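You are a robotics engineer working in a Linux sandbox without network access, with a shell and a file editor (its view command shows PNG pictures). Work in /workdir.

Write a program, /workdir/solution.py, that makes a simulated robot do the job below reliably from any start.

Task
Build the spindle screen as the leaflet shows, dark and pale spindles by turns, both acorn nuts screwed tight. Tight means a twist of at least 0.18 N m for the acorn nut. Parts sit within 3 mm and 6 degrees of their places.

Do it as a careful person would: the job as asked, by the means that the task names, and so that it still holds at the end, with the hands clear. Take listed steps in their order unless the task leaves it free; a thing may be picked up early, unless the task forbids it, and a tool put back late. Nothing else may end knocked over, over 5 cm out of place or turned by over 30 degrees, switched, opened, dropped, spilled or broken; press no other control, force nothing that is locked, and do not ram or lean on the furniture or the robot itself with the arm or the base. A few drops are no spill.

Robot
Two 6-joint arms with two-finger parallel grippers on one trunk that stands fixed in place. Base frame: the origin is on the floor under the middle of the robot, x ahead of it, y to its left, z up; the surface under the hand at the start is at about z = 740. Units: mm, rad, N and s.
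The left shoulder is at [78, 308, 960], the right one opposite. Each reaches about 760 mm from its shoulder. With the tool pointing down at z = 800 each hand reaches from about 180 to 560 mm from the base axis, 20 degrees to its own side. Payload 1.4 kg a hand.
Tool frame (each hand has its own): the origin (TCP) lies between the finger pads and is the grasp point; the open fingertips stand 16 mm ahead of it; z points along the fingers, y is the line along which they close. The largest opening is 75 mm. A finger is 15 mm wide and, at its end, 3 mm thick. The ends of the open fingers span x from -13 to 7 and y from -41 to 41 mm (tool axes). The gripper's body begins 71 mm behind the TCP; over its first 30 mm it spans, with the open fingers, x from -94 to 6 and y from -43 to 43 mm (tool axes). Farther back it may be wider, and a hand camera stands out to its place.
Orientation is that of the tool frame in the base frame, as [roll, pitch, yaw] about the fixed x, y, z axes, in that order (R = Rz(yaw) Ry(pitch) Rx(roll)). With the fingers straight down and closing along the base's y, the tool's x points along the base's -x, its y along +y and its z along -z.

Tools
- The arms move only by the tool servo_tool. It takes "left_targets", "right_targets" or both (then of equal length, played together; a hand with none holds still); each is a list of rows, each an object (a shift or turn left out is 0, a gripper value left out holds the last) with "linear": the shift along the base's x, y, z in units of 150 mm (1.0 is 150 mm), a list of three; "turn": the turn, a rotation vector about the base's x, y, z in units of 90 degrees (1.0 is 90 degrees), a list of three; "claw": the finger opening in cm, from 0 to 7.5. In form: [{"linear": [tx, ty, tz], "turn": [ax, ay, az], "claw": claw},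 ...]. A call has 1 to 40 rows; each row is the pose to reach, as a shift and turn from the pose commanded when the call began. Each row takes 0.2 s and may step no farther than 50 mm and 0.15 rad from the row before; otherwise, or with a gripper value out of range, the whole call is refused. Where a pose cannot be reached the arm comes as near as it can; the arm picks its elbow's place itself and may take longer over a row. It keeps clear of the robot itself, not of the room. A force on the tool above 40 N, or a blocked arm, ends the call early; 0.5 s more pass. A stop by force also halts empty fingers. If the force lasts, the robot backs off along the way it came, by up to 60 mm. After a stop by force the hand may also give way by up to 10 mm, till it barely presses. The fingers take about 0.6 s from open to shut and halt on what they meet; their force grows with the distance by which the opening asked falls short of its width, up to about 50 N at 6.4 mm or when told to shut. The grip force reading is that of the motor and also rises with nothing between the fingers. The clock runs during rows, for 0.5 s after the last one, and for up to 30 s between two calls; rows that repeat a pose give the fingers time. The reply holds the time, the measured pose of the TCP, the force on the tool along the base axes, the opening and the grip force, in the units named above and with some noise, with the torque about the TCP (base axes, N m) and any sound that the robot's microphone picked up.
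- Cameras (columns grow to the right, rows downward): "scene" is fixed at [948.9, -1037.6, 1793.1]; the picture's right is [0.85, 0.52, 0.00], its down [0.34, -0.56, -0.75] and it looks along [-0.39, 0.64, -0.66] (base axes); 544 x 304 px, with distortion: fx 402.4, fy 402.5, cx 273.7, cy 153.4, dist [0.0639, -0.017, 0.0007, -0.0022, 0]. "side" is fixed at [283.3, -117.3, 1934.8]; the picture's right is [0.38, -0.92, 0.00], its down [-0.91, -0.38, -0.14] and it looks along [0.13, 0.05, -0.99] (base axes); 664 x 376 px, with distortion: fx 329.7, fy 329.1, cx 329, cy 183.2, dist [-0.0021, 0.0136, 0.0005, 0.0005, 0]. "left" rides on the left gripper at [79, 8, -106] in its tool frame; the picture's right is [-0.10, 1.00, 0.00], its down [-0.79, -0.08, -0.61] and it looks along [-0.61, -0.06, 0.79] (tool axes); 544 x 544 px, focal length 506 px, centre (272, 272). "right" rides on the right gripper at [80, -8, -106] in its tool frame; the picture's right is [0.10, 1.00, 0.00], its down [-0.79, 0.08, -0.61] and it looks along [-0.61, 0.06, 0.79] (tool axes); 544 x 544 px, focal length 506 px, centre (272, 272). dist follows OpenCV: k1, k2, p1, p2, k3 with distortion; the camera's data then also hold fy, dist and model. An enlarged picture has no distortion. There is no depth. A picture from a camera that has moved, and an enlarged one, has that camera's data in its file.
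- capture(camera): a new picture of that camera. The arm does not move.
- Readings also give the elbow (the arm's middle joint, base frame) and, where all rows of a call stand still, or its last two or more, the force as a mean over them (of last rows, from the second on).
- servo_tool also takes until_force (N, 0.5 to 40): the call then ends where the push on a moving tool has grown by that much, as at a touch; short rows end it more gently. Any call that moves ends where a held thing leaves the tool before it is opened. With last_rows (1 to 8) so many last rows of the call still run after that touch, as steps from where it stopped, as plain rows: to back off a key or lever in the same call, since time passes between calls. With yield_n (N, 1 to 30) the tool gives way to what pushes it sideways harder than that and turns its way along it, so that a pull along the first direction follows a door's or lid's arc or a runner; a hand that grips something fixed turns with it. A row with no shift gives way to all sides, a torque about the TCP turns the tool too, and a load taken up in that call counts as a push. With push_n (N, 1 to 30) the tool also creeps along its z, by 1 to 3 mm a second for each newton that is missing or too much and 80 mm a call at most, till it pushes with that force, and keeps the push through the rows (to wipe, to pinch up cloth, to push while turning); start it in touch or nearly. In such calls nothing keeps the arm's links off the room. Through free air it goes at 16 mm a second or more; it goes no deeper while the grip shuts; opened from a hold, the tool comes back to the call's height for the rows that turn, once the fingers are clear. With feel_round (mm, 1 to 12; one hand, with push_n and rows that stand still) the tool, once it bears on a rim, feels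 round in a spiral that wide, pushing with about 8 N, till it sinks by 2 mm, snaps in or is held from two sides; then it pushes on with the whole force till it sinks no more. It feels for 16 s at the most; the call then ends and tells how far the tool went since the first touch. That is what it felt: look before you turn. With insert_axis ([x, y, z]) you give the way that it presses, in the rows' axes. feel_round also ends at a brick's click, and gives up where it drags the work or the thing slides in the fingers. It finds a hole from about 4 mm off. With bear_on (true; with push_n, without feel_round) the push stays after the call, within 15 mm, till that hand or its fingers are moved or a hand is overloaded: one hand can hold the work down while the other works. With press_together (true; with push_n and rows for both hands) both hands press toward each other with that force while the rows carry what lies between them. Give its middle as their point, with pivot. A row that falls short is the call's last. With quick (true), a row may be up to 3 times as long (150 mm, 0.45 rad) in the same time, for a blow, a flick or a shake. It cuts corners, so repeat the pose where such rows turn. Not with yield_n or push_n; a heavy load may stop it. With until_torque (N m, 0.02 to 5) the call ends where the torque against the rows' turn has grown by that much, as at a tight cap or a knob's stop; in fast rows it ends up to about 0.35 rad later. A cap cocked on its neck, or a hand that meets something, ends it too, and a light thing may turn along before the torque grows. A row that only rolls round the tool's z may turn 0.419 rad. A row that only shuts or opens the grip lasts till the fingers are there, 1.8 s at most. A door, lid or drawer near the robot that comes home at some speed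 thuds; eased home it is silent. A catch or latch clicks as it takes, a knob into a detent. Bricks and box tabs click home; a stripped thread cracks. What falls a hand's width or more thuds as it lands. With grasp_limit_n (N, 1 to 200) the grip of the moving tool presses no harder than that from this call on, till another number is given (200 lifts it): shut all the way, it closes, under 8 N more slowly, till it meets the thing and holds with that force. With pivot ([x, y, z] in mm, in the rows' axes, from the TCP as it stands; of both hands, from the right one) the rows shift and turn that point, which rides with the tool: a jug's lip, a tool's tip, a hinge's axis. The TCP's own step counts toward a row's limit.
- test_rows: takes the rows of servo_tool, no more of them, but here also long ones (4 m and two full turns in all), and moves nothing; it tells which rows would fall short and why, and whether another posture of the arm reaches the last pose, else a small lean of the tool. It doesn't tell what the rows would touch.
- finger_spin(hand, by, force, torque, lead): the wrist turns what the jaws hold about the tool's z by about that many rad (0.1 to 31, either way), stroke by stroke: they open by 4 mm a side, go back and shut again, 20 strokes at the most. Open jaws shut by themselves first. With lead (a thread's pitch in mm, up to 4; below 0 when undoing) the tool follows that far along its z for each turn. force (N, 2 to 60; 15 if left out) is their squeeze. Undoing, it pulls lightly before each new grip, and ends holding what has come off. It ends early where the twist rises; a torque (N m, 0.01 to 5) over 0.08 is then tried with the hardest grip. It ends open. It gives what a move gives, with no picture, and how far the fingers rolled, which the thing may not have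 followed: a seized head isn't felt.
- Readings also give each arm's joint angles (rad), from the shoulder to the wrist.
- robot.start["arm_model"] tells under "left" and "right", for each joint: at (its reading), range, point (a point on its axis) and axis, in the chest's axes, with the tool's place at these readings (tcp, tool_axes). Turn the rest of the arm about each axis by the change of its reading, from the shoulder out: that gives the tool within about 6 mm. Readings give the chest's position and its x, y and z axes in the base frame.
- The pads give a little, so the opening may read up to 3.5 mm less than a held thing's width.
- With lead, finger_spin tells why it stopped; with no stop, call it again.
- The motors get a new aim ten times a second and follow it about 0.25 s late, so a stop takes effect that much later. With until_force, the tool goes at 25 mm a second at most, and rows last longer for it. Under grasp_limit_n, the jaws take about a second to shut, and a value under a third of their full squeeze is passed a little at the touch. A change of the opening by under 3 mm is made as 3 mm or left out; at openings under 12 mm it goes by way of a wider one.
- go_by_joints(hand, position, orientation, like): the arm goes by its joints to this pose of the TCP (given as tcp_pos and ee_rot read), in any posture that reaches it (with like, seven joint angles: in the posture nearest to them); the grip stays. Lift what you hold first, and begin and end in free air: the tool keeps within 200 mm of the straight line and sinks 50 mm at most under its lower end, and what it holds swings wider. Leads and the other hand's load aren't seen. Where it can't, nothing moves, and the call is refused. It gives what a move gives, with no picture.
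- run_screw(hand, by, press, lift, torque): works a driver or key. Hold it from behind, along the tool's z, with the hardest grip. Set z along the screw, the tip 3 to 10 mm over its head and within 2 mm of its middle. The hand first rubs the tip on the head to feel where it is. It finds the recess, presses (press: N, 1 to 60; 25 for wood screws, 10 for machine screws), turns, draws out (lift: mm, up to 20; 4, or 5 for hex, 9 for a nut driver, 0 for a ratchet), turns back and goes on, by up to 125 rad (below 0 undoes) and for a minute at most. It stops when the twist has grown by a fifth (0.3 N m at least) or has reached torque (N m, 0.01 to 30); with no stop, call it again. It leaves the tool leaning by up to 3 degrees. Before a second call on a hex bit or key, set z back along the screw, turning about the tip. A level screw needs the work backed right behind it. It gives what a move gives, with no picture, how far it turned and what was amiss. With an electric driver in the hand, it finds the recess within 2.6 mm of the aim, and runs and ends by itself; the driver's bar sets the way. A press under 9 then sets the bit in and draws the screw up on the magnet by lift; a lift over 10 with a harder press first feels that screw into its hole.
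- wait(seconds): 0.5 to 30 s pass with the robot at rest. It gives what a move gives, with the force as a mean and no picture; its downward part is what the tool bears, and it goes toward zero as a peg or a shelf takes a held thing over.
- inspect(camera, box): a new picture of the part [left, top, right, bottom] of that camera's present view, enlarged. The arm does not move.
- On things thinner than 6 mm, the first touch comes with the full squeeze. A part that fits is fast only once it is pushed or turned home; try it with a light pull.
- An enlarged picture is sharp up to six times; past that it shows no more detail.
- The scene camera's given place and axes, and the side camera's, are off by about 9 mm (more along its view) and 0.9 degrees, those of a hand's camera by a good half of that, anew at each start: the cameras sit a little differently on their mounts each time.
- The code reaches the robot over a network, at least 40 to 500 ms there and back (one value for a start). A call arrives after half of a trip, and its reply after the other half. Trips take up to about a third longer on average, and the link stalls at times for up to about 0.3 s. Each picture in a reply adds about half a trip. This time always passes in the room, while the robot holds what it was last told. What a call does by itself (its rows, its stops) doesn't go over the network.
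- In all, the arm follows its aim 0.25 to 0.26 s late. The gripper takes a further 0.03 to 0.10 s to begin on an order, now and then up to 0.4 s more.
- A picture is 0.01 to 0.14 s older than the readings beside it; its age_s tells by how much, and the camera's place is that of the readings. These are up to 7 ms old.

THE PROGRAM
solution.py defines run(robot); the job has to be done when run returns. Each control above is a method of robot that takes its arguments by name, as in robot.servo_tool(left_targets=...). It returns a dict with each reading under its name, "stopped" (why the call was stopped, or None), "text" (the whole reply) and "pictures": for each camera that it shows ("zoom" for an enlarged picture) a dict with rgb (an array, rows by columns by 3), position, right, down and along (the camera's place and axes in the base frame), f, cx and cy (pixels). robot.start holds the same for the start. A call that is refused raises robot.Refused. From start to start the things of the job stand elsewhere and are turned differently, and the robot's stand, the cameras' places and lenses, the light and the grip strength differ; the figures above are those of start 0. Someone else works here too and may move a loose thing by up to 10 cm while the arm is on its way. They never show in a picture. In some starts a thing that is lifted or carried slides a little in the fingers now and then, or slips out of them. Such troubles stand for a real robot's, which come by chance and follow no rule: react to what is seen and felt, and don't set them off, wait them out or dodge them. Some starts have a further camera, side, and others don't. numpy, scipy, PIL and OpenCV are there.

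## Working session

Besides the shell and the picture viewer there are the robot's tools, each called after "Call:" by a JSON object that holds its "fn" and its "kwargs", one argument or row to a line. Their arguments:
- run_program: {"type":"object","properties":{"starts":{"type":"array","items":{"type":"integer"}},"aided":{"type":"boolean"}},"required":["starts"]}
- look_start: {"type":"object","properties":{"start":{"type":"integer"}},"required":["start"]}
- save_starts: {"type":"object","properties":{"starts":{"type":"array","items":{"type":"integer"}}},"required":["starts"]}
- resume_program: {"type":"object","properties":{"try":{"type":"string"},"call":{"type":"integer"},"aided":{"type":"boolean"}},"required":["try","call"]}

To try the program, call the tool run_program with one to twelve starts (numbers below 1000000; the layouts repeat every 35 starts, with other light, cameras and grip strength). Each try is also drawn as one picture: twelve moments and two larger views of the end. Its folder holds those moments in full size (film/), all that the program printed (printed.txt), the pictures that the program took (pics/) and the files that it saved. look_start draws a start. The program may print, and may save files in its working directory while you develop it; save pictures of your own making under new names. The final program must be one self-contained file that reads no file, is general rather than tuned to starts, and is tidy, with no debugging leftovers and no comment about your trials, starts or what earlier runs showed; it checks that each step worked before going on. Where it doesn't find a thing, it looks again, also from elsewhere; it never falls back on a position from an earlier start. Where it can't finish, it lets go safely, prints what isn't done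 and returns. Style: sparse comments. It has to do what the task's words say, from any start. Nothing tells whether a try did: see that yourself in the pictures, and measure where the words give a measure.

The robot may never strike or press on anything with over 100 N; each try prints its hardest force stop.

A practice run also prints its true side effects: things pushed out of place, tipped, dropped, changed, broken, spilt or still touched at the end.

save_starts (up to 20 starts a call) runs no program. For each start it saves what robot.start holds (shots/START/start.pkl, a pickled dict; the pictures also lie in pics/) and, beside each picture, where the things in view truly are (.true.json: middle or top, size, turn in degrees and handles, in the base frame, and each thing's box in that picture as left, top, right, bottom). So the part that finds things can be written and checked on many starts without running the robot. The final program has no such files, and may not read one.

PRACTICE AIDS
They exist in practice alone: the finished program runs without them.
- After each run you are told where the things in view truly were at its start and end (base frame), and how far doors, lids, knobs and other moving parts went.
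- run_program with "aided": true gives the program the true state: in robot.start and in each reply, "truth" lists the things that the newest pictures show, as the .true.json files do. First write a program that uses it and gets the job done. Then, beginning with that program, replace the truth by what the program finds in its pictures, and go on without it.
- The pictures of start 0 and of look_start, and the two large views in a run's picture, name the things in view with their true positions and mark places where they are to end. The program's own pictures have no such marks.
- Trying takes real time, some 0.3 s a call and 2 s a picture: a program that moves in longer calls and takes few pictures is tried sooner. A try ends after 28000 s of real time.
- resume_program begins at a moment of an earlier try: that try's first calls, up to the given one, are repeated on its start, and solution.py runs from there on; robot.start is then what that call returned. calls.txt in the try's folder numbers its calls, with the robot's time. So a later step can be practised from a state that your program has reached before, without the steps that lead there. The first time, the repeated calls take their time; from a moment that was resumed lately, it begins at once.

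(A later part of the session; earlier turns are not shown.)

```bash
cd /workdir; cat dev/src/4_world.py
```

```text
class World(Vision):
    """The kit's parts, and how pictures find and follow them."""

    STANDING = spread(40, 0.05, 0.03, 10)
    SEATED = spread(0.25, 0.3, 1.0, 0)

    def __init__(self, start):
        belief = Belief()
        arms = [Arm(belief, name, start) for name in ("left", "right")]
        self.cameras = {name: Frame(belief, None, camera_pose(picture), spread(8, 14, 0.8, 0.8))
                        for name, picture in start["pictures"].items() if name in ("scene", "side")}
        self.plinth, self.pierced, self.inlaid = make_plinth(belief), make_rail(belief, False), make_rail(belief, True)
        self.racks = {shade: make_rack(belief, shade) for shade in SPINDLE_HALF}
        self.nuts = [make_nut(belief) for _ in range(2)]
        self.loose = [self.plinth, self.inlaid, self.pierced, *self.racks.values(), *self.nuts]
        self.spindles = []
        for (shade, rack), (x, y) in itertools.product(self.racks.items(), SLOTS):
            self.spindles.append(make_spindle(belief, shade))
            self.spindles[-1].put(rack, pose((x, y, PIN)), self.SEATED)
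        super().__init__(belief, arms, self.loose + self.spindles)
        self.bare = np.zeros(Grid.SHAPE, bool)

    def riders(self, body):
        return [other for other in self.bodies if other.parent is body and other.known]

    def calibrate_camera(self, arm, view):
        """Places a hand's camera by the fingers that it sees."""
        hulls = [Hull((FINGER + (0, arm.opening / 2, 0)) * (1, side, 1), FINGER_EDGES) for side in (1, -1)]
        fingers = Body(self.belief, "fingers", hulls)
        fingers.put(arm, pose(), np.zeros(6))
        saved = self.belief.save()
        if self.fit(view, [fingers], screened=False)[0].get(fingers, (0,))[0] < self.GOOD:
            self.belief.restore(saved)
            return False
        return True

    def study(self, view):
        """Updates the belief from a picture. Gives, for each body in view, whether it was there."""
        belief = self.belief
        for body in self.bodies:
            if body.present():
                body.loosen(spread(0.05, 0, 0, 0.02) if body.parent is None else
                            spread(0.15, 0.15, 0.2, 0.1) if body.parent in self.arms else spread(0.02, 0.02, 0.1, 0))
        saved = belief.save()
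        match, surprise = self.fit(view, self.bodies)
        poor = [body for body, (merit, _) in match.items() if merit < self.GOOD]
        if not poor and surprise < 45:
            return dict.fromkeys(match, True)
        belief.restore(saved)
        if surprise >= 45:
            for body in match:
                body.loosen(spread(3, 0, 0, 0.7) if body.parent is None else
                            spread(1.5, 1.5, 2, 1) if body.parent in self.arms else spread(0.2, 1, 1.5, 0))
            if view.camera.parent is not None:
                view.camera.parent.loosen(2 * Arm.WANDER)
        rest = [body for body in match if body not in poor and body.parent not in poor]
        there = dict.fromkeys(match, False)
        there.update({body: merit >= self.GOOD for body, (merit, _) in self.fit(view, rest)[0].items()})
        colours = None
        for body in poor:
            if body.parent is None and match[body][1] >= 12:
                colours = colours or self.colours(view, self.LEVEL)
                there.update(self.find(view, colours, body, body.T))
            elif body.parent is not None and not there[body]:
                far = spread(4, 5, 8, 3) if body.parent in self.arms else spread(0.3, 3, 3, 0)
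                there[body] = self.refit(view, body, far)
        for rack in self.racks.values():
            seen = [there[spindle] for spindle in self.riders(rack) if spindle in there]
            if there.get(rack) and len(seen) > 2 and np.mean(seen) < 0.5:
                there.update(self.find(view, colours or self.colours(view, self.LEVEL), rack, rack.T))
        return there

    def refit(self, view, body, sd):
        saved = self.belief.save()
        body.loosen(sd)
        if self.fit(view, [body])[0].get(body, (0,))[0] >= self.GOOD + 0.1:
            return True
        self.belief.restore(saved)
        return False

    def table_top(self, colours=None):
        """The table's outline, as far as it has been seen."""
        bare = np.uint8(self.bare if colours is None else self.bare | colours["table"])
        _, labels, stats, _ = cv2.connectedComponentsWithStats(cv2.morphologyEx(bare, cv2.MORPH_OPEN, np.ones((15, 15))))
        area = np.r_[0, stats[1:, cv2.CC_STAT_AREA]]
        cells = np.argwhere((area > 0.15 * area.max())[labels])
        return Grid.fill(np.zeros(Grid.SHAPE, np.uint8), cells) > 0 if len(cells) else bare > 0

    def find(self, view, colours, body, near=None):
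        """Looks for a standing body, anywhere or around its last place. Gives what was then matched."""
        saved, best = self.belief.save(), (self.GOOD + 0.08, None, {})
        body.known = False
        merit, T, sd = self.search(view, colours, body, self.table_top(colours), near)
        is_rack = body in self.racks.values()
        if is_rack and near is None and merit > 0.6:
            body = self.racks[self.shade_at(view, colours, T)]
        if merit > (0.6 if near is None else 0.45) and sd[0] < 15 and not body.known:
            for turn in (0, np.pi) if is_rack else (0,):
                self.belief.restore(saved)
                body.put(None, T @ flat(0, 0, turn, 0), self.STANDING)
                B = np.linalg.solve(body.own_twists(), body.twists() - view.camera.twists())[[0, 1, 5]]
                start = self.belief.posterior(B.T / sd ** 2 @ B)
                match = self.fit(view, [body] + self.riders(body), start)[0]
                if body in match and match[body][0] >= self.GOOD:
                    worth = 0.5 * match[body][0] + 0.5 * np.mean([m for m, _ in match.values()])
                    if worth > best[0]:
                        best = worth, self.belief.save(), {b: m >= self.GOOD for b, (m, _) in match.items()}
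        self.belief.restore(best[1] or saved)
        return best[2]

    def shade_at(self, view, colours, T):
        """A rack with dark spindles shows patches of dark brown."""
        cells = Grid.fill(np.zeros(Grid.SHAPE, np.uint8), Grid.cells(apply(T, corners((-95, -47, 0), (95, 47, 0))))) > 0
        level = view.tints(Grid.points(self.LEVEL))[2]
        dark = colours["red"] & (level < 0.6 * np.median(level[cells & colours["yellow"]]))
        return "dark" if dark[cells].mean() > 0.05 else "pale"

    def explore(self, view):
        """Studies a picture, and searches all of it for the parts that are still missing."""
        there = self.study(view)
        colours = self.colours(view, self.LEVEL)
        for body in self.loose + list(self.racks.values()):
            if not body.known:
                found = self.find(view, colours, body)
                there.update(found)
                if found and body is self.plinth:
                    colours = self.colours(view, self.LEVEL)
        self.bare |= colours["table"]
        return there
```

```bash
cd /workdir; cat dev/src/5_motion.py
```

```text
# ---------------------------------------------------------------- moving and looking

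ROBOT = [Box((-300, -430, 797), (150, 430, 851))] + [Lathe([(42, 851), (42, 1010)], (60, y, 0)) for y in (-300, 300)]
ROBOT_EDGES = np.array([(150, y, z, 0) for y in range(-430, 431, 10) for z in (797, 851)] +
                       [(x, y, z, 0) for x in range(0, 150, 10) for y in (-430, 430) for z in (797, 851)] +
                       [(60, y, z, 42) for y in (-300, 300) for z in range(860, 1000, 20)], float)


def gaps(poses, balls, parts, cloud, walls):
    """For each pose, the least gap from its balls and solid parts to a cloud of balls and to solid walls."""
    distance, nearest = cKDTree(cloud[:, :3]).query(balls[..., :3], 3)
    gap = (np.min([(distance - cloud[nearest, 3]).min(-1)] + [wall.distance(balls[..., :3]) for wall in walls], 0)
           - balls[..., 3]).min(1)
    for T, solid in parts:
        X = apply(poses @ T, solid.points)
        gap = np.min([gap] + [wall.distance(X).min(1) for wall in walls], 0)
        lo, hi = X.min(1), X.max(1)
        near = cloud[((cloud[:, :3] > lo.min(0) - 80) & (cloud[:, :3] < hi.max(0) + 80)).all(1)]
        pad = near[:, 3:] + 30
        k, j = np.nonzero(((near[:, :3] + pad > lo[:, None]) & (near[:, :3] - pad < hi[:, None])).all(2))
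        if len(k):
            back = inv(poses @ T)[k]
            local = np.einsum("nab,nb->na", back[:, :3, :3], near[j, :3]) + back[:, :3, 3]
            np.minimum.at(gap, k, solid.distance(local) - near[j, 3])
    return gap


class Motion(World):
    """Moves that keep clear of what the world holds, and pictures that keep it up to date."""

    def __init__(self, robot):
        super().__init__(robot.start)
        self.robot = robot
        self.sizes = {name: np.array(picture["rgb"].shape[1::-1]) for name, picture in robot.start["pictures"].items()}
        self.wide = {name: View(name, robot.start["pictures"][name], camera) for name, camera in self.cameras.items()}

    def other(self, arm):
        return self.arms[arm is self.arms[0]]

    def call(self, control, **arguments):
        reply = getattr(self.robot, control)(**arguments)
        for arm in self.arms:
            arm.note(reply)
        return reply

    def send(self, commands, claw=None, **options):
        """Plays commanded poses, one a row. Gives whether they all ran."""
        count = max(len(poses) for poses in commands.values())
        for first in range(0, count, 24):
            rows, last = {}, {}
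            for arm, poses in commands.items():
                poses = [poses[min(k, len(poses) - 1)] for k in range(first, min(first + 24, count))]
                changes = [difference(arm.command, T) for T in poses]
                rows[arm.name + "_targets"] = [{"linear": list(c[:3] / 150), "turn": list(c[3:] / (np.pi / 2)),
                                                **({} if claw is None else {"claw": claw / 10})} for c in changes]
                last[arm] = poses[-1]
            reply = self.call("servo_tool", **rows, **options)
            halted = bool(reply["stopped"]) or "short by" in reply["text"]
            for arm in commands:
                arm.command = arm.reading if halted else last[arm]
            if halted:
                return False
        return True

    def follow(self, paths, claw=None, step=22.0, free=True, **options):
        """Takes tools through true poses. In free air, notes how far they rest from their commands."""
        commands = {}
        for arm, path in paths.items():
            poses = [arm.command]
            for T in path:
                poses += line(poses[-1], shifted(arm.reading_for(T), arm.lag), step)
            commands[arm] = poses[1:] + poses[-1:]
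        done = self.send(commands, claw, **options)
        for arm in paths if done and free else ():
            arm.lag = difference(arm.reading, arm.command)
        return done

    def nudge(self, arm, shift, step=8.0, **options):
        poses = line(arm.command, pose(shift) @ arm.command, step)
        return self.send({arm: poses + poses[-1:]}, **options)

    def claw(self, arms, opening, **options):
        self.send({arm: [arm.command] * 2 for arm in arms}, opening, **options)

    def steer(self, goals, point=(0, 0, 0), turn=(0, 0, 0), drop=False, **options):
        """Takes up part of the way to true poses; with friction in the joints, all of it would overshoot."""
        commands = {}
        for arm, goal in goals.items():
            T = arm.world()
            lever = T[:3, :3] @ point
            shift = (apply(goal, point) - apply(T, point)) * (0.6, 0.6, 1 if drop else 0.7)
            spin = difference(T, goal)[3:] * turn
            poses = line(arm.command, shifted(arm.command, np.r_[shift - np.cross(spin, lever), spin]), 9)
            commands[arm] = poses + poses[-1:]
        return self.send(commands, **options)

    def settle(self, arm, goal, within=1.2, tries=5):
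        for k in range(tries):
            off = difference(arm.world(), goal)
            askew = norm(off[3:]) > 1.2 * DEG
            if norm(off[:3]) < within and not askew or not self.steer({arm: goal}, turn=0.6 * askew):
                break
        return norm(difference(arm.world(), goal)[:3])

    def obstacles(self, arm, ignore=(), alone=False):
        clouds = [body.cloud() + (0, 0, 0, 10 * isinstance(body.parent, Arm)) for body in self.bodies
                  if body.present() and body.parent is not arm and body not in ignore]
        if not alone:
            clouds.append(self.other(arm).cloud() + (0, 0, 0, 8))
        return np.vstack(clouds + [ROBOT_EDGES])

    def room(self, arm, poses, cloud, opening=None, load=None, floor=0.0):
        """For each tool pose, the least gap to anything and how far inside the arm's reach it lies."""
        poses = np.asarray(poses)
        reach, links = arm.reach(poses)
        hand = [(pose(), solid) for solid in (arm.fingers if opening is None else fingers_at(opening)) + [PALM]]
        carried = [(load.T, solid) for solid in load.solids] if load else []
        gap = gaps(poses, np.concatenate([links[:, 3:], arm.hand_balls(poses)], 1), hand + carried, cloud,
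                   ROBOT + [Box((-2000, -2000, 0), (2000, 2000, TABLE + floor))])
        # The robot keeps a margin to its own body, going by its readings.
        near = poses[:, 0, 3] < 370
        if near.any():
            read = arm.reading_for(poses[near])
            gap[near] = np.minimum(gap[near], gaps(read, arm.hand_balls(read), hand, ROBOT_EDGES, ROBOT) - 9)
        return np.minimum(gap, 25), reach

    def route(self, arm, goal, ignore=(), wanted=14.0):
        """A clear path: straight out from the start, through joint space, straight in to the goal."""
        start, cloud = arm.world(), self.obstacles(arm, ignore)
        (first, last), (start_reach, goal_reach) = self.room(arm, [start, goal], cloud, load=arm.held)
        least_reach = min(3, start_reach - 1, goal_reach - 1)

        def clear(path):
            if not path:
                return True
            gap, reach = self.room(arm, path, cloud, load=arm.held)
            p = np.array(path)[:, :3, 3]
            need = np.minimum(first + 0.12 * norm(p - start[:3, 3], axis=1),
                              last + 0.12 * norm(p - goal[:3, 3], axis=1))
            return (gap >= np.minimum(wanted, need - 2)).all() and (reach >= least_reach).all()

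        def doors(T):
            ways = [raised(T, 25), backed(T, 45), raised(T, 60), backed(raised(T, 25), 70), raised(T, 110), backed(T, 130)]
            return [[T]] + [[T] + path for way in ways if clear(path := line(T, way, 12))]

        exits, entries = doors(start), doors(goal)
        pairs = sorted(itertools.product(exits, entries), key=lambda pair: len(pair[0]) + len(pair[1]))
        for k in range(len(pairs) + 150):
            out, back = pairs[k] if k < len(pairs) else pairs[self.random.integers(len(pairs))]
            postures = [arm.posture(out[-1]), arm.posture(back[-1])]
            if k >= len(pairs):
                via = np.average(postures, 0, self.random.uniform(0.1, 1, 2))
                via += self.random.normal((0, -0.2, -0.15, 0.1, 0, 0), (0.3, 0.25, 0.25, 0.3, 0.2, 0.3))
                postures.insert(1, np.clip(via, LOWEST + 0.1, HIGHEST - 0.1))
            middle = [T for a, b in zip(postures, postures[1:]) for T in arm.sweep(a, b)]
            if clear(middle[::3]) and clear(middle):
                return out[1:] + out[1:][-1:] + middle + back[:0:-1] + back[:1]
        return None

    def travel(self, arm, goal, ignore=(), claw=None):
        path = self.route(arm, goal, ignore)
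        if path is None and not self.is_parked(self.other(arm)) and not self.other(arm).held:
            self.park(self.other(arm))
            path = self.route(arm, goal, ignore)
        path = path or self.route(arm, goal, ignore, 7.0)
        if path is None:
            raise Trouble(f"no clear way for the {arm.name} arm")
        if not self.follow({arm: path}, claw):
            raise Trouble(f"the {arm.name} arm was stopped on its way")

    @staticmethod
    def rest_pose(arm):
        return tool_pose((200, arm.side * 560, 1000), arm.side * 1.1, 0.2)

    def is_parked(self, arm):
        return norm(difference(arm.world(), self.rest_pose(arm))[:3]) < 60

    def park(self, arm):
        if not self.is_parked(arm):
            path = self.route(arm, self.rest_pose(arm)) or self.route(arm, self.rest_pose(arm), wanted=5.0)
            if path is None or not self.follow({arm: path}):
                raise Trouble(f"the {arm.name} arm can't get clear")

    def snap(self, arm):
        picture = self.robot.capture(camera=arm.name)["pictures"][arm.name]
        arm.read(camera_pose(picture) @ inv(arm.mount))
        return View(arm.name, picture, arm.camera)

    def zoom(self, name, points):
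        u = self.wide[name].project(np.array(points, float))[0]
        lo, hi = np.clip(u.min(0), 0, self.sizes[name] - 20), np.clip(u.max(0), 20, self.sizes[name])
        picture = self.robot.inspect(camera=name, box=[int(v) for v in (*lo, *hi)])["pictures"]["zoom"]
        return View(name, picture, self.cameras[name])

    def look(self, arm):
        return self.study(self.snap(arm))

    def viewpoint(self, arm, point, distance, turn=0.0, slope=50.0, alone=False):
        """A tool pose whose camera sees the point, from about that far, that way round and that steeply."""
        ray = np.array([-np.sin(30 * DEG), 0, np.cos(30 * DEG)])
        poses, costs = [], []
        for far, swing, lean in itertools.product((1, 1.2, 1.45, 1.8, 2.3), range(-100, 101, 20), range(-20, 51, 10)):
            T = tool_pose((0, 0, 0), arm.bearing(point) + swing * DEG, lean * DEG)
            T[:3, 3] = point - T[:3, :3] @ (far * distance * ray + arm.mount[:3, 3])
            poses.append(T)
            costs.append(3 * np.log(far) + abs(swing - turn) / 40 + abs(60 - lean - slope) / 25)
        poses, costs = np.array(poses), np.array(costs)
        k = arm.reach(poses)[0] > 12
        if not k.any():
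            return None
        gap = self.room(arm, poses[k], self.obstacles(arm, alone=alone), load=arm.held)[0]
        return poses[k][np.argmin(costs[k] + 100 * (gap < 22))] if gap.max() >= 22 else None

    def look_at(self, arm, point, distance=260.0, turn=0.0, slope=50.0):
        T = self.viewpoint(arm, point, distance, turn, slope, alone=not self.other(arm).held)
        if T is None:
            return {}
        if self.room(arm, [T], self.obstacles(arm))[0][0] < 20:
            self.park(self.other(arm))
        self.travel(arm, T)
        view = self.snap(arm)
        return self.study(view) if all(body.known for body in self.loose) else self.explore(view)
```

```bash
cd /workdir; cat dev/src/6_job.py; cat dev/wrap.py; cat solution.py
```

```text
# ---------------------------------------------------------------- taking and placing

class Grips:
    """The ways to hold one kind of part: tool poses in its frame, with a cost for each."""

    def __init__(self, width, turns, ways):
        self.width, self.opening = width, width + 16
        self.turns = np.array([flat(0, 0, 2 * np.pi * k / turns, 0) for k in range(turns)])
        self.poses, self.costs = (np.array(column) for column in zip(*ways))


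def rail_grips(width):
    return Grips(width, 2, [(pose((x, 0, 21 + abs(tilt) / 5), rot((tilt * DEG, 0, 0))) @ tool_pose((0, 0, 0), 0, lean * DEG),
                             abs(x) / 20 + abs(lean - 10) / 25 + abs(tilt) / 6)
                            for x in (-42, -21, 0, 21, 42) for lean in range(-20, 41, 10) for tilt in (-24, -12, 0, 12, 24)])


SPINDLE_GRIPS = Grips(15, 24, [(tool_pose((0, 0, z), 0, lean * DEG), abs(lean - 25) / 30 + (z - 44) / 15)
                               for z in (44, 58) for lean in range(-30, 61, 10)])
NUT_GRIPS = Grips(27, 24, [(tool_pose((0, 0, 20 - abs(lean) / 10), 0, lean * DEG), abs(lean) / 10) for lean in range(-30, 41, 10)])
GRIPS = {"dark spindle": SPINDLE_GRIPS, "pale spindle": SPINDLE_GRIPS, "nut": NUT_GRIPS,
         "pierced rail": rail_grips(26), "inlaid rail": rail_grips(34)}


class Handling(Motion):
    def stances(self, arm, body, site, rises=(0, 25), which=slice(None)):
        """For each grip on the part at this site, the best tool pose and what it is worth."""
        grips = GRIPS[body.name]
        poses = site @ grips.turns @ grips.poses[which][:, None]
        shape, poses = poses.shape[:2], poses.reshape(-1, 4, 4)
        worth = np.min([arm.reach(raised(poses, rise))[0] for rise in rises], 0) / 3
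        cloud = self.obstacles(arm, [body], alone=True)
        for rise in rises:
            k = worth > 0
            if k.any():
                worth[k] = np.minimum(worth[k], 2 * self.room(arm, raised(poses[k], rise), cloud, grips.opening, floor=-3)[0] - 3)
        worth = (np.minimum(worth, 10) - 0.7 * np.abs(arm.posture(poses)[:, 5]) * (worth > 0)).reshape(shape)
        return worth.max(1), poses.reshape(*shape, 4, 4)[np.arange(shape[0]), worth.argmax(1)]

    def plan(self, bodies, site, rises=(0, 25), which=slice(None)):
        """The best way to bring one of these parts to the site: worth, arm, part, and both tool poses."""
        options = []
        for arm in self.arms:
            there, targets = self.stances(arm, bodies[0], site, rises, which)
            for body in bodies if there.max() > 0 else ():
                here, sources = self.stances(arm, body, body.world(), (0, 25), which)
                least = np.minimum(here, there)
                merit = np.where(least > 0, least + 0.1 * (here + there) - GRIPS[body.name].costs[which], -99)
                k = merit.argmax()
                options.append((merit[k], least[k], arm, body, sources[k], targets[k]))
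        return max(options, key=lambda option: option[0], default=(0, -99, None, None, None, None))[1:]

    def door(self, arm, T, ignore, opening):
        """A pose from which the hand can slide straight to T."""
        doors = [backed(raised(T, 15), 35), raised(T, 45), backed(T, 45), T @ pose((35, 0, -25)), raised(T, 25), backed(T, 25)]
        cloud, merits = self.obstacles(arm, ignore, alone=True), []
        for k, door in enumerate(doors):
            gap, reach = self.room(arm, line(T, door, 8), cloud, opening, floor=-3)
            merits.append(min(gap.min(), reach.min() / 2, 8) + 0.1 * min(gap[-1], 14) - 0.3 * k)
        return doors[np.argmax(merits)]

    def take(self, arm, body, stance):
        grips, known_at = GRIPS[body.name], body.world()
        door = self.door(arm, stance, [body], grips.opening)
        self.make_way(arm, stance)
        if abs(arm.opening - grips.opening) > 3:
            self.claw([arm], grips.opening)
        self.travel(arm, door)
        for share in (0.6, 1):
            there = self.look(arm)
            change = body.world() @ inv(known_at)
            goal = change @ stance if len(grips.turns) == 2 else pose(apply(change, stance[:3, 3]), stance[:3, :3])
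            note("seen", there.get(body), body.doubt(arm, (0, 0, 20)), difference(stance, goal))
            if not there.get(body):
                raise Trouble(f"the {body.name} is not where it was")
            self.follow({arm: [shifted(goal, (1 - share) * difference(stance, door))]}, step=10)
        note("settled", self.settle(arm, goal), difference(arm.world(), goal))
        self.claw([arm], 0)
        note("opening", arm.opening, arm.force)
        if abs(arm.opening - grips.width) > 4:
            self.claw([arm], grips.opening)
            raise Trouble(f"the fingers missed the {body.name}")
        arm.held = body
        body.attach(arm)
        self.centre_in_fingers(body)
        self.look(arm)
        note("in hand", body.T[:3, 3], np.degrees(rotvec(body.T[:3, :3] @ grips.poses[0][:3, :3])))
        start = arm.world()
        for rise in (6, 13, 24):
            self.steer({arm: raised(start, rise)}, body.T[:3, 3], drop=True)
        note("lifted", difference(start, arm.world()), arm.force, arm.opening)

    def centre_in_fingers(self, body):
        """Shut fingers bring a part midway between their pads and square to them."""
        T = body.T
        if "rail" in body.name:
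            across = T[:3, 1] * np.sign(T[1, 1])
            R = rot(np.cross(across, (0, 1, 0)))
        else:
            R = rot(np.cross(T[:3, 2], T[:3, 2] * (1, 0, 1)))
        body.T = pose((R @ T[:3, 3]) * (1, 0, 1), R @ T[:3, :3])
        body.loosen(spread(0.4, 0.5, 0.7, 0.3))

    def aim(self, arm, site, tool):
        """The tool pose, near the given one, that has the held part at the site."""
        T = tool @ arm.held.T
        if len(GRIPS[arm.held.name].turns) == 2:
            R = site[:3, :3] @ rot(np.pi * UP * (site[:3, 0] @ T[:3, 0] < 0))
        else:
            axis = np.cross(T[:3, 2], site[:3, 2])
            R = rot(unit(axis) * np.arctan2(norm(axis), T[:3, 2] @ site[:3, 2])) @ T[:3, :3]
        return pose(site[:3, 3], R) @ inv(arm.held.T)

    def miss(self, arm, goal):
        """How far the held part's foot or ends are beside and above where the goal has them."""
        points = apply(arm.held.T, [(x, 0, 0) for x in ((-ROD_X, ROD_X) if "rail" in arm.held.name else (0,))])
        off = apply(arm.world(), points) - apply(goal, points)
        return norm(off[:, :2], axis=1).max(), off[:, 2]

    def descend(self, arm, goal, height, level=False):
        rail = "rail" in arm.held.name
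        turn = 0.6 if level else 0.5 * rail * (np.abs(arm.held.world()[:3, 1]) + UP)
        done = self.steer({arm: raised(goal, height)}, arm.held.T[:3, 3], turn, drop=True)
        note("   down", height, *self.miss(arm, goal), arm.force)
        return done

    def let_go(self, arm, holder, place, sd):
        body = arm.held
        self.claw([arm], GRIPS[body.name].opening)
        arm.held = None
        body.put(holder, place, sd)
        self.follow({arm: [self.door(arm, arm.world(), [body], arm.opening)]}, step=10)

    def insert(self, arm, holder, seat, stance, mouth, within, force):
        """Lowers the held part into its seat, which it enters at the height of the mouth. Gives the height left."""
        body = arm.held
        self.make_way(arm, stance)
        self.travel(arm, raised(self.aim(arm, holder.world() @ seat, stance), mouth + 19))
        for attempt in range(6):
            self.watch(arm, holder, attempt)
            goal = self.aim(arm, holder.world() @ seat, stance)
            if norm(difference(arm.world(), goal)[3:]) > 1.2 * DEG or self.miss(arm, goal)[0] > 4:
                self.descend(arm, goal, mouth + 19, level=True)
            self.descend(arm, goal, mouth + 13)
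            self.descend(arm, goal, mouth + 8)
            self.look(arm)
            goal = self.aim(arm, holder.world() @ seat, stance)
            self.descend(arm, goal, mouth + 3)
            if self.miss(arm, goal)[0] < within:
                idle = arm.force[2]
                height = self.miss(arm, goal)[1].mean()
                for _ in range(40):
                    inside = height < mouth - 4.5
                    if height < -1 or arm.force[2] - idle > (force if inside else 4.5):
                        break
                    if inside and height > 20:
                        self.descend(arm, goal, max(height - 12, 14))
                    else:
                        self.nudge(arm, np.r_[0, 0, -4 if height > mouth + 1 or inside else -2.5])
                        note("   push", *self.miss(arm, goal), arm.force)
                    height = self.miss(arm, goal)[1].mean()
                if height < mouth - 4.5:
                    return height
                note("MISSED")
            self.descend(arm, goal, mouth + 19)
        raise Trouble(f"the {body.name} does not go in")

    def watch(self, arm, holder, attempt):
        before = arm.held.T
        self.look(arm)
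        if "rail" in arm.held.name or arm.held.name == "nut":
            helper = self.other(arm)
            point = arm.held.at() if arm.held.name == "nut" else max((arm.held.at(x, 0, 0) for x in (-ROD_X, ROD_X)), key=lambda p: p[1] * helper.side)
            for turn in (-60, 10) if attempt == 0 else (-50 + 20 * attempt,):
                self.look_at(helper, point - 15 * UP, 200, turn * helper.side, 25)
                note("helper", difference(before, arm.held.T), "doubt", arm.held.doubt(holder, (0, 0, 0) if arm.held.name == "nut" else (ROD_X, 0, 0)))
        note("in hand", difference(before, arm.held.T), "doubt", arm.held.doubt(holder, (0, 0, 0)))

    def make_way(self, arm, stance):
        if self.room(arm, [stance, raised(stance, 60)], self.other(arm).cloud() + (0, 0, 0, 50), floor=-99)[0].min() < 20:
            self.park(self.other(arm))


class Builder(Handling):
    def survey(self):
        self.follow({arm: [tool_pose((*arm.world()[:2, 3], 1015), 0, 0.35), self.rest_pose(arm)] for arm in self.arms},
                    step=30)
        for name in sorted(self.cameras, reverse=True):
            self.explore(self.zoom(name, corners((130, -600, TABLE), (780, 600, TABLE))))
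        for arm in self.arms:
            for rack in self.racks.values():
                if rack.known and rack.at()[1] * arm.side > 0:
                    self.travel(arm, self.viewpoint(arm, rack.at(), 300))
                    view = self.snap(arm)
                    self.calibrate_camera(arm, view)
                    self.explore(view)
            self.look_at(arm, self.plinth.at(0, 0, 40), 330)
            self.look_at(arm, np.array([260, 0, TABLE]), 300, -50 * arm.side, 60)
            self.look_at(arm, self.plinth.at(0, 0, 40), 220, -50 * arm.side, 35)
            self.park(arm)

    def fill(self, holder, level, k, shade):
        seat = pose((HOLES[k], 0, level - PIN))
        worth, arm, spindle, source, target = self.plan(self.riders(self.racks[shade]), holder.world() @ seat, (0, 30))
        note("PLAN", k, shade, worth, arm and arm.name, arm and np.degrees(np.arccos(-source[2, 2])))
        self.take(arm, spindle, source)
        note("seated", self.insert(arm, holder, seat, target, PIN, 1.3, 8))
        self.nudge(arm, 3 * UP)
        self.let_go(arm, holder, seat, self.SEATED)
        there = self.look(arm)
        note("stands", there.get(spindle), spindle.T[:3, 3] - seat[:3, 3], np.degrees(tilt_of(spindle.T)))

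    def fit_rail(self, rail, level):
        seat, mouth = pose(level * UP), ROD_TOP - level
        worth, arm, _, source, target = self.plan([rail], self.plinth.world() @ seat, (0, mouth / 2, mouth + 20))
        note("PLAN", rail, worth, arm and arm.name, arm and (inv(rail.world()) @ source)[:3, 2:].T)
        self.take(arm, rail, source)
        note("seated", self.insert(arm, self.plinth, seat, target, mouth, 1.6, 10))
        self.look(arm)
        self.nudge(arm, 3 * UP)
        self.let_go(arm, self.plinth, seat, spread(0.4, 1.5, 0.4, 0.1))
        there = self.look(arm)
        note("lies", there.get(rail), difference(seat, rail.T))

    def fit_nut(self, x):
        seat = pose((x, 0, ROD_TOP))
        worth, arm, nut, source, target = self.plan([n for n in self.nuts if n.parent is None], self.plinth.world() @ seat, (0, 16), slice(3, 4))
        note("PLAN", nut, worth, arm and arm.name)
        self.take(arm, nut, source)
        self.travel(arm, raised(self.aim(arm, self.plinth.world() @ seat, target), 16))
        self.watch(arm, self.plinth, 0)
        goal = self.aim(arm, self.plinth.world() @ seat, target)
        self.descend(arm, goal, 16, True)
        for h in (11, 7, 3):
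            self.descend(arm, goal, h)
        return arm, goal


def note(*values):
    pass
"""dev wrapper: logging, overlays, checkpoints"""
import sys,os,copy,traceback,io; sys.path.insert(0,'/workdir/dev')
from util import *
import main as M
class Rec:
    def __init__(s,robot): s.r=robot; s.start=robot.start; s.Refused=robot.Refused; s.n=0; s.t=0; s.truth=None
    def __getattr__(s,name):
        f=getattr(s.r,name)
        def g(**k):
            s.n+=1; r=f(**k); s.t=r.get('time',s.t); s.truth=r.get('truth') or s.truth
            if r.get('stopped') or 'short by' in r['text'] or name not in('servo_tool','capture','inspect','test_rows'): note('!!',name,r.get('stopped'),[l for l in r['text'].split('\n') if not l.startswith(('left_','right_','chest','time'))])
            elif any(x in r['text'] for x in('thud','click','crack','sound','heard')): note('SOUND',[l for l in r['text'].split('\n') if not l.startswith(('left_','right_','chest','time'))])
            return r
        return g
REC=None; LOG=None; T0=time.time(); NP=[0]
def fmt(v):
    if isinstance(v,(float,np.floating)): return '%.2f'%v
    if isinstance(v,np.ndarray) and v.shape==(6,): return '%s %s'%(v[:3].round(1),np.degrees(v[3:]).round(1))
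    if isinstance(v,np.ndarray): return str(v.round(1))
    if isinstance(v,Body): return v.name
    return str(v)
def note(*a):
    line='[%d %.0fs] '%(REC.n if REC else 0,REC.t if REC else 0)+' '.join(fmt(v) for v in a)
    if LOG: LOG.write(line+'\n'); LOG.flush()
    else: print(line)
M.note=note
def dump(w,path,extra=None):
    r=w.robot; w.robot=None; wide=w.wide
    try: pickle.dump((w,extra),open(path,'wb'))
    finally: w.robot=r
def slim(view):
    return dict(name=view.name,png=cv2.imencode('.png',view.rgb)[1],f=view.f,cx=view.centre[0],cy=view.centre[1])
def load(path):
    w,p=pickle.load(open(path,'rb'))
    if isinstance(p,dict) and 'png' in p:
        cam=w.cameras[p['name']] if p['name'] in w.cameras else w.arms[p['name']=='right'].camera
        return w,View(p['name'],{**p,'rgb':cv2.imdecode(p['png'],1)},cam)
    return w,p
def instrument(keep=True):
    os.makedirs('ov',exist_ok=True); depth=[0]
    def wrapm(name):
        f=getattr(World,name)
        def g(w,view,*a,**k):
            if depth[0]: return f(w,view,*a,**k)
            NP[0]+=1; n=NP[0]; t=time.process_time()
            if keep: dump(w,'ov/%03d.pkl'%n,slim(view))
            C=view.camera.world(); depth[0]=1
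            try: th=f(w,view,*a,**k)
            finally: depth[0]=0
            d=difference(C,view.camera.world())
            note('  pic',n,view.name,name,'%.1fs'%(time.process_time()-t),'jump %.1f %.1f'%(np.linalg.norm(d[:3]),np.degrees(np.linalg.norm(d[3:]))),'n',len(th),'bad',[b.name for b in th if not th[b]])
            cv2.imwrite('ov/%03d.jpg'%n,overlay(w,view,th,text='%d %s'%(n,view.name))[...,::-1],[1,88])
            return th
        setattr(World,name,g)
    wrapm('study'); wrapm('explore')
def begin(robot,keep=True,resume=None):
    global REC,LOG
    REC=Rec(robot); LOG=open('log.txt','w'); instrument(keep)
    if resume:
        w,n=pickle.load(open(resume,'rb')); w.robot=REC; REC.n=n
        for a in w.arms: a.note(robot.start)
    else: w=M.Builder(REC)
    return w
def checkpoint(w,name):
    dump(w,'ck_%s.pkl'%name,REC.n); note('CHECKPOINT',name,REC.n)
def guarded(f):
    try: f()
    except Exception: note('CRASH',traceback.format_exc()); print(traceback.format_exc()[-600:])
    note('END real %.0fs cpu %.0fs'%(time.time()-T0,time.process_time()))
import sys; sys.path.insert(0,'/workdir/dev')
from wrap import *
def run(robot):
    w=begin(robot)
    def job():
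        w.survey(); checkpoint(w,'survey')
        for k in (0,6,2,4,1,3,5): w.fill(w.plinth,PLINTH_TOP,k,'pale' if k%2 else 'dark')
        checkpoint(w,'row1'); w.fit_rail(w.pierced,92); checkpoint(w,'rail1')
        for k in (0,6,2,4,1,3,5): w.fill(w.pierced,RAIL_HEIGHT,k,'dark' if k%2 else 'pale')
        checkpoint(w,'row2'); w.fit_rail(w.inlaid,172); checkpoint(w,'rail2')
        arm,goal=w.fit_nut(max((-168,168),key=lambda x:w.plinth.at(x,0,0)[1])); checkpoint(w,'nut')
        for _ in range(4):
            w.nudge(arm,-2.5*UP); note('push',*w.miss(arm,goal),arm.force)
        w.look(arm)
        r=w.call('finger_spin',hand=arm.name,by=6.0,force=20,torque=0.25,lead=1.25); note(r['text'],*w.miss(arm,goal)); w.look(arm)
    guarded(job)
```

```bash
cd /workdir; tail -n 62 runs/017_start6/log.txt | cut -c1-420; echo ------; tail -n 45 runs/017_start41/log.txt | cut -c1-420; echo -----; tail -n 22 runs/017_start17/log.txt | cut -c1-300
```

```text
[546 894s]    down 38.00 0.96 [38.3 39.9] [ 0.5 -0.1  1.2]
[547 895s]    push 0.78 [34.5 36.1] [ 0.2 -1.2  1.3]
[548 896s]    push 0.78 [31.2 32.9] [-0.2  0.1  1.2]
[549 897s]    push 0.84 [28.1 30.5] [1.1 0.3 1.5]
[550 898s]    down 17.34 1.28 [18.8 21.3] [ 2.5 -0.2  7.7]
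[551 899s]    down 14 3.52 [15.3 22.5] [ 0.5 -2.7 13.5]
[551 899s] seated 18.86
[552 899s]   pic 119 right study 0.5s jump 0.2 0.1 n 2 bad []
[556 905s]   pic 120 right study 0.9s jump 0.3 0.3 n 4 bad ['plinth', 'inlaid rail']
[556 905s] lies False [0. 0. 0.] [0. 0. 0.]
[556 905s] CHECKPOINT rail2 556
[556 905s] PLAN nut 8.31 left
[559 911s]   pic 121 left study 0.4s jump 0.5 0.1 n 3 bad []
[559 911s] seen True 0.41 [-0.   0.2 -0. ] [0. 0. 0.]
[561 913s]   pic 122 left study 0.4s jump 0.4 0.1 n 3 bad []
[561 913s] seen True 0.37 [ 0.1  0.2 -0. ] [0. 0. 0.]
[562 915s] settled 0.48 [ 0.1 -0.5 -0. ] [-0.1  0.   0.3]
[563 916s] opening 24.90 [ 1.8 -1.2  6.4]
[564 916s]   pic 123 left study 0.3s jump 0.7 0.1 n 3 bad []
[564 916s] in hand [ 0.6  0.  19.8] [ 24.   23.4 -88. ]
[567 920s] lifted [-0.7  0.6 24.1] [ 0.1 -0.2 -0.1] [-0.9  0.5 -3.6] 24.90
[570 930s]   pic 124 left study 0.4s jump 2.0 0.3 n 5 bad []
[572 932s]   pic 125 right study 1.3s jump 0.5 0.2 n 6 bad ['plinth', 'inlaid rail', 'dark rack', 'pale spindle']
[572 932s] helper [-1.3 -1.6  1.4] [-1.1  1.6  0.2] doubt 2.64
[574 938s]   pic 126 right study 0.4s jump 0.8 0.1 n 9 bad []
[574 938s] helper [-1.8 -0.7  1.4] [-1.3  1.4  0.2] doubt 0.76
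[574 938s] in hand [-1.8 -0.7  1.4] [-1.3  1.4  0.2] doubt 0.76
[575 940s]    down 16 1.15 [14.9] [ 4.5 -1.3  0.3]
[576 941s]    down 11 0.42 [12.2] [ 5.3 -1.3  1.7]
[577 942s]    down 7 0.96 [7.6] [ 5.9 -0.8  3.4]
[578 943s]    down 3 0.92 [6.1] [ 4.1 -0.3  8.8]
[578 943s] CHECKPOINT nut 578
[579 944s] push 0.89 [5.6] [ 2.9  0.6 11.6]
[580 945s] push 0.93 [5.] [-1.   0.8 12.7]
[581 946s] push 1.76 [4.4] [ 2.1  0.5 16.9]
[582 947s] push 0.41 [-5.1] [-0.5 -0.3  2.1]
[583 947s]   pic 127 left study 0.4s jump 1.2 0.2 n 5 bad []
[584 980s] !! finger_spin the arm has no room for the strokes ['fingers rolled: 3.421', 'strokes: 5', 'stopped: the arm has no room for the strokes']
[584 980s] time: 979.7
left_tcp_pos: [439.6, 168.1, 960.0]
left_ee_rot: [3.077, -0.049, 0.789]
left_wrist_force: [1.1, -1.5, 0.1]
left_moment: [-0.08, -0.19, 0.05]
left_opening: 26.6
left_gripper_force: 16.6
left_joint angles: [0.449, 0.365, 0.0, 1.484, 1.216, 1.595, -1.906]
left_elbow: [163.0, 250.9, 1207.0]
right_tcp_pos: [276.8, 74.5, 1075.0]
right_ee_rot: [3.1, 0.511, -2.569]
right_wrist_force: [1.0, 0.6, -0.5]
right_moment: [0.02, -0.02, 0.06]
right_opening: 50.4
right_gripper_force: 0.0
right_joint angles: [1.08, 0.428, 0.0, 0.946, 1.293, 1.775, 0.449]
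right_elbow: [121.2, -186.3, 1199.9]
chest position: [-0.1, -0.0, 959.9]
chest axes: [[1.0, 0.0, 0.0001], [0.0, 1.0, 0.0], [-0.0001, 0.0, 1.0]]
fingers rolled: 3.421
strokes: 5
stopped: the arm has no room for the strokes 4.97 [-11.4]
[585 980s]   pic 128 left study 0.6s jump 1.6 0.5 n 14 bad []
[585 980s] END real 1047s cpu 87s
------
[555 963s] opening 24.80 [-3.2  1.3  1.4]
[556 963s]   pic 122 left study 0.3s jump 0.5 0.1 n 3 bad []
[556 963s] in hand [-0.2  0.2 19.2] [ 23.2  23.2 -88. ]
[559 967s] lifted [ 0.1 -0.2 25.3] [-0.  -0.1 -0.1] [ 0.4 -0.7 -3.4] 24.80
[562 977s]   pic 123 left study 0.5s jump 0.8 0.1 n 5 bad []
[564 979s]   pic 124 right study 0.1s jump 0.8 0.1 n 6 bad []
[564 979s] helper [-0.1 -0.1  0.2] [-0.   0.5  0. ] doubt 0.33
[566 985s]   pic 125 right study 0.2s jump 0.6 0.1 n 11 bad []
[566 985s] helper [-0.2 -0.   0.3] [ 0.1  0.7 -0. ] doubt 0.32
[566 985s] in hand [-0.2 -0.   0.3] [ 0.1  0.7 -0. ] doubt 0.32
[567 987s]    down 16 1.11 [16.9] [ 5.9 -1.4  2. ]
[568 988s]    down 11 1.27 [10.6] [ 7.5 -1.9  1.1]
[569 989s]    down 7 0.14 [7.9] [ 5.3 -0.5  1.6]
[570 990s]    down 3 0.17 [3.2] [ 1.3  0.2 -0.7]
[570 990s] CHECKPOINT nut 570
[571 991s] push 0.84 [0.3] [ 7.  -0.7  0.5]
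[572 992s] push 0.18 [-1.4] [ 6.  -1.3  2.4]
[573 993s] push 1.01 [-4.3] [6.1 0.2 1.1]
[574 994s] push 0.76 [-5.7] [ 7.2 -2.6  3.6]
[575 994s]   pic 126 left study 0.1s jump 0.4 0.2 n 5 bad []
[576 1024s] !! finger_spin the arm has no room for the strokes ['fingers rolled: 3.194', 'strokes: 5', 'stopped: the arm has no room for the strokes']
[576 1024s] time: 1023.7
left_tcp_pos: [432.2, 162.1, 956.2]
left_ee_rot: [3.042, -0.05, 0.667]
left_wrist_force: [7.0, -1.5, 1.1]
left_moment: [-0.03, 0.11, 0.11]
left_opening: 26.5
left_gripper_force: 16.0
left_joint angles: [0.456, 0.298, 0.0, 1.588, 1.143, 1.573, -2.021]
left_elbow: [147.7, 256.9, 1211.9]
right_tcp_pos: [273.8, 70.8, 1067.9]
right_ee_rot: [3.11, 0.483, -2.566]
right_wrist_force: [0.3, 0.9, 1.0]
right_moment: [0.01, 0.05, 0.04]
right_opening: 50.5
right_gripper_force: 0.0
right_joint angles: [1.08, 0.428, 0.0, 0.967, 1.302, 1.768, 0.45]
right_elbow: [121.0, -185.8, 1199.9]
chest position: [-0.1, 0.0, 960.0]
chest axes: [[1.0, 0.0, 0.0], [0.0, 1.0, 0.0], [0.0, 0.0, 1.0]]
fingers rolled: 3.194
strokes: 5
stopped: the arm has no room for the strokes 5.00 [-14.7]
[577 1024s]   pic 127 left study 0.7s jump 0.7 0.3 n 12 bad ['inlaid rail', 'pale spindle']
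[577 1024s] END real 1088s cpu 84s
-----
[569 927s]   pic 124 left study 0.5s jump 0.2 0.1 n 2 bad []
[573 932s]   pic 125 left study 0.5s jump 0.6 0.2 n 3 bad []
[573 932s] lies True [-0.1 -0.3  0.4] [ 0. -0. -0.]
[573 932s] CHECKPOINT rail2 573
[573 932s] PLAN nut 3.33 left
[579 952s]   pic 126 left study 0.4s jump 0.0 0.0 n 1 bad ['nut']
[579 952s] seen False 0.94 [0. 0. 0.] [0. 0. 0.]
[579 952s] CRASH Traceback (most recent call last):
  File "/workdir/dev/wrap.py", line 67, in guarded
    try: f()
         ~^^
  File "solution.py", line 11, in job
    arm,goal=w.fit_nut(max((-168,168),key=lambda x:w.plinth.at(x,0,0)[1])); checkpoint(w,'nut')
             ~~~~~~~~~^^^^^^^^^^^^^^^^^^^^^^^^^^^^^^^^^^^^^^^^^^^^^^^^^^^^
  File "/workdir/dev/main.py", line 1434, in fit_nut
    self.take(arm, nut, source)
    ~~~~~~~~~^^^^^^^^^^^^^^^^^^
  File "/workdir/dev/main.py", line 1280, in take
    raise Trouble(f"the {body.name} is not where it was")
main.Trouble: the nut is not where it was

[579 952s] END real 970s cpu 71s
```

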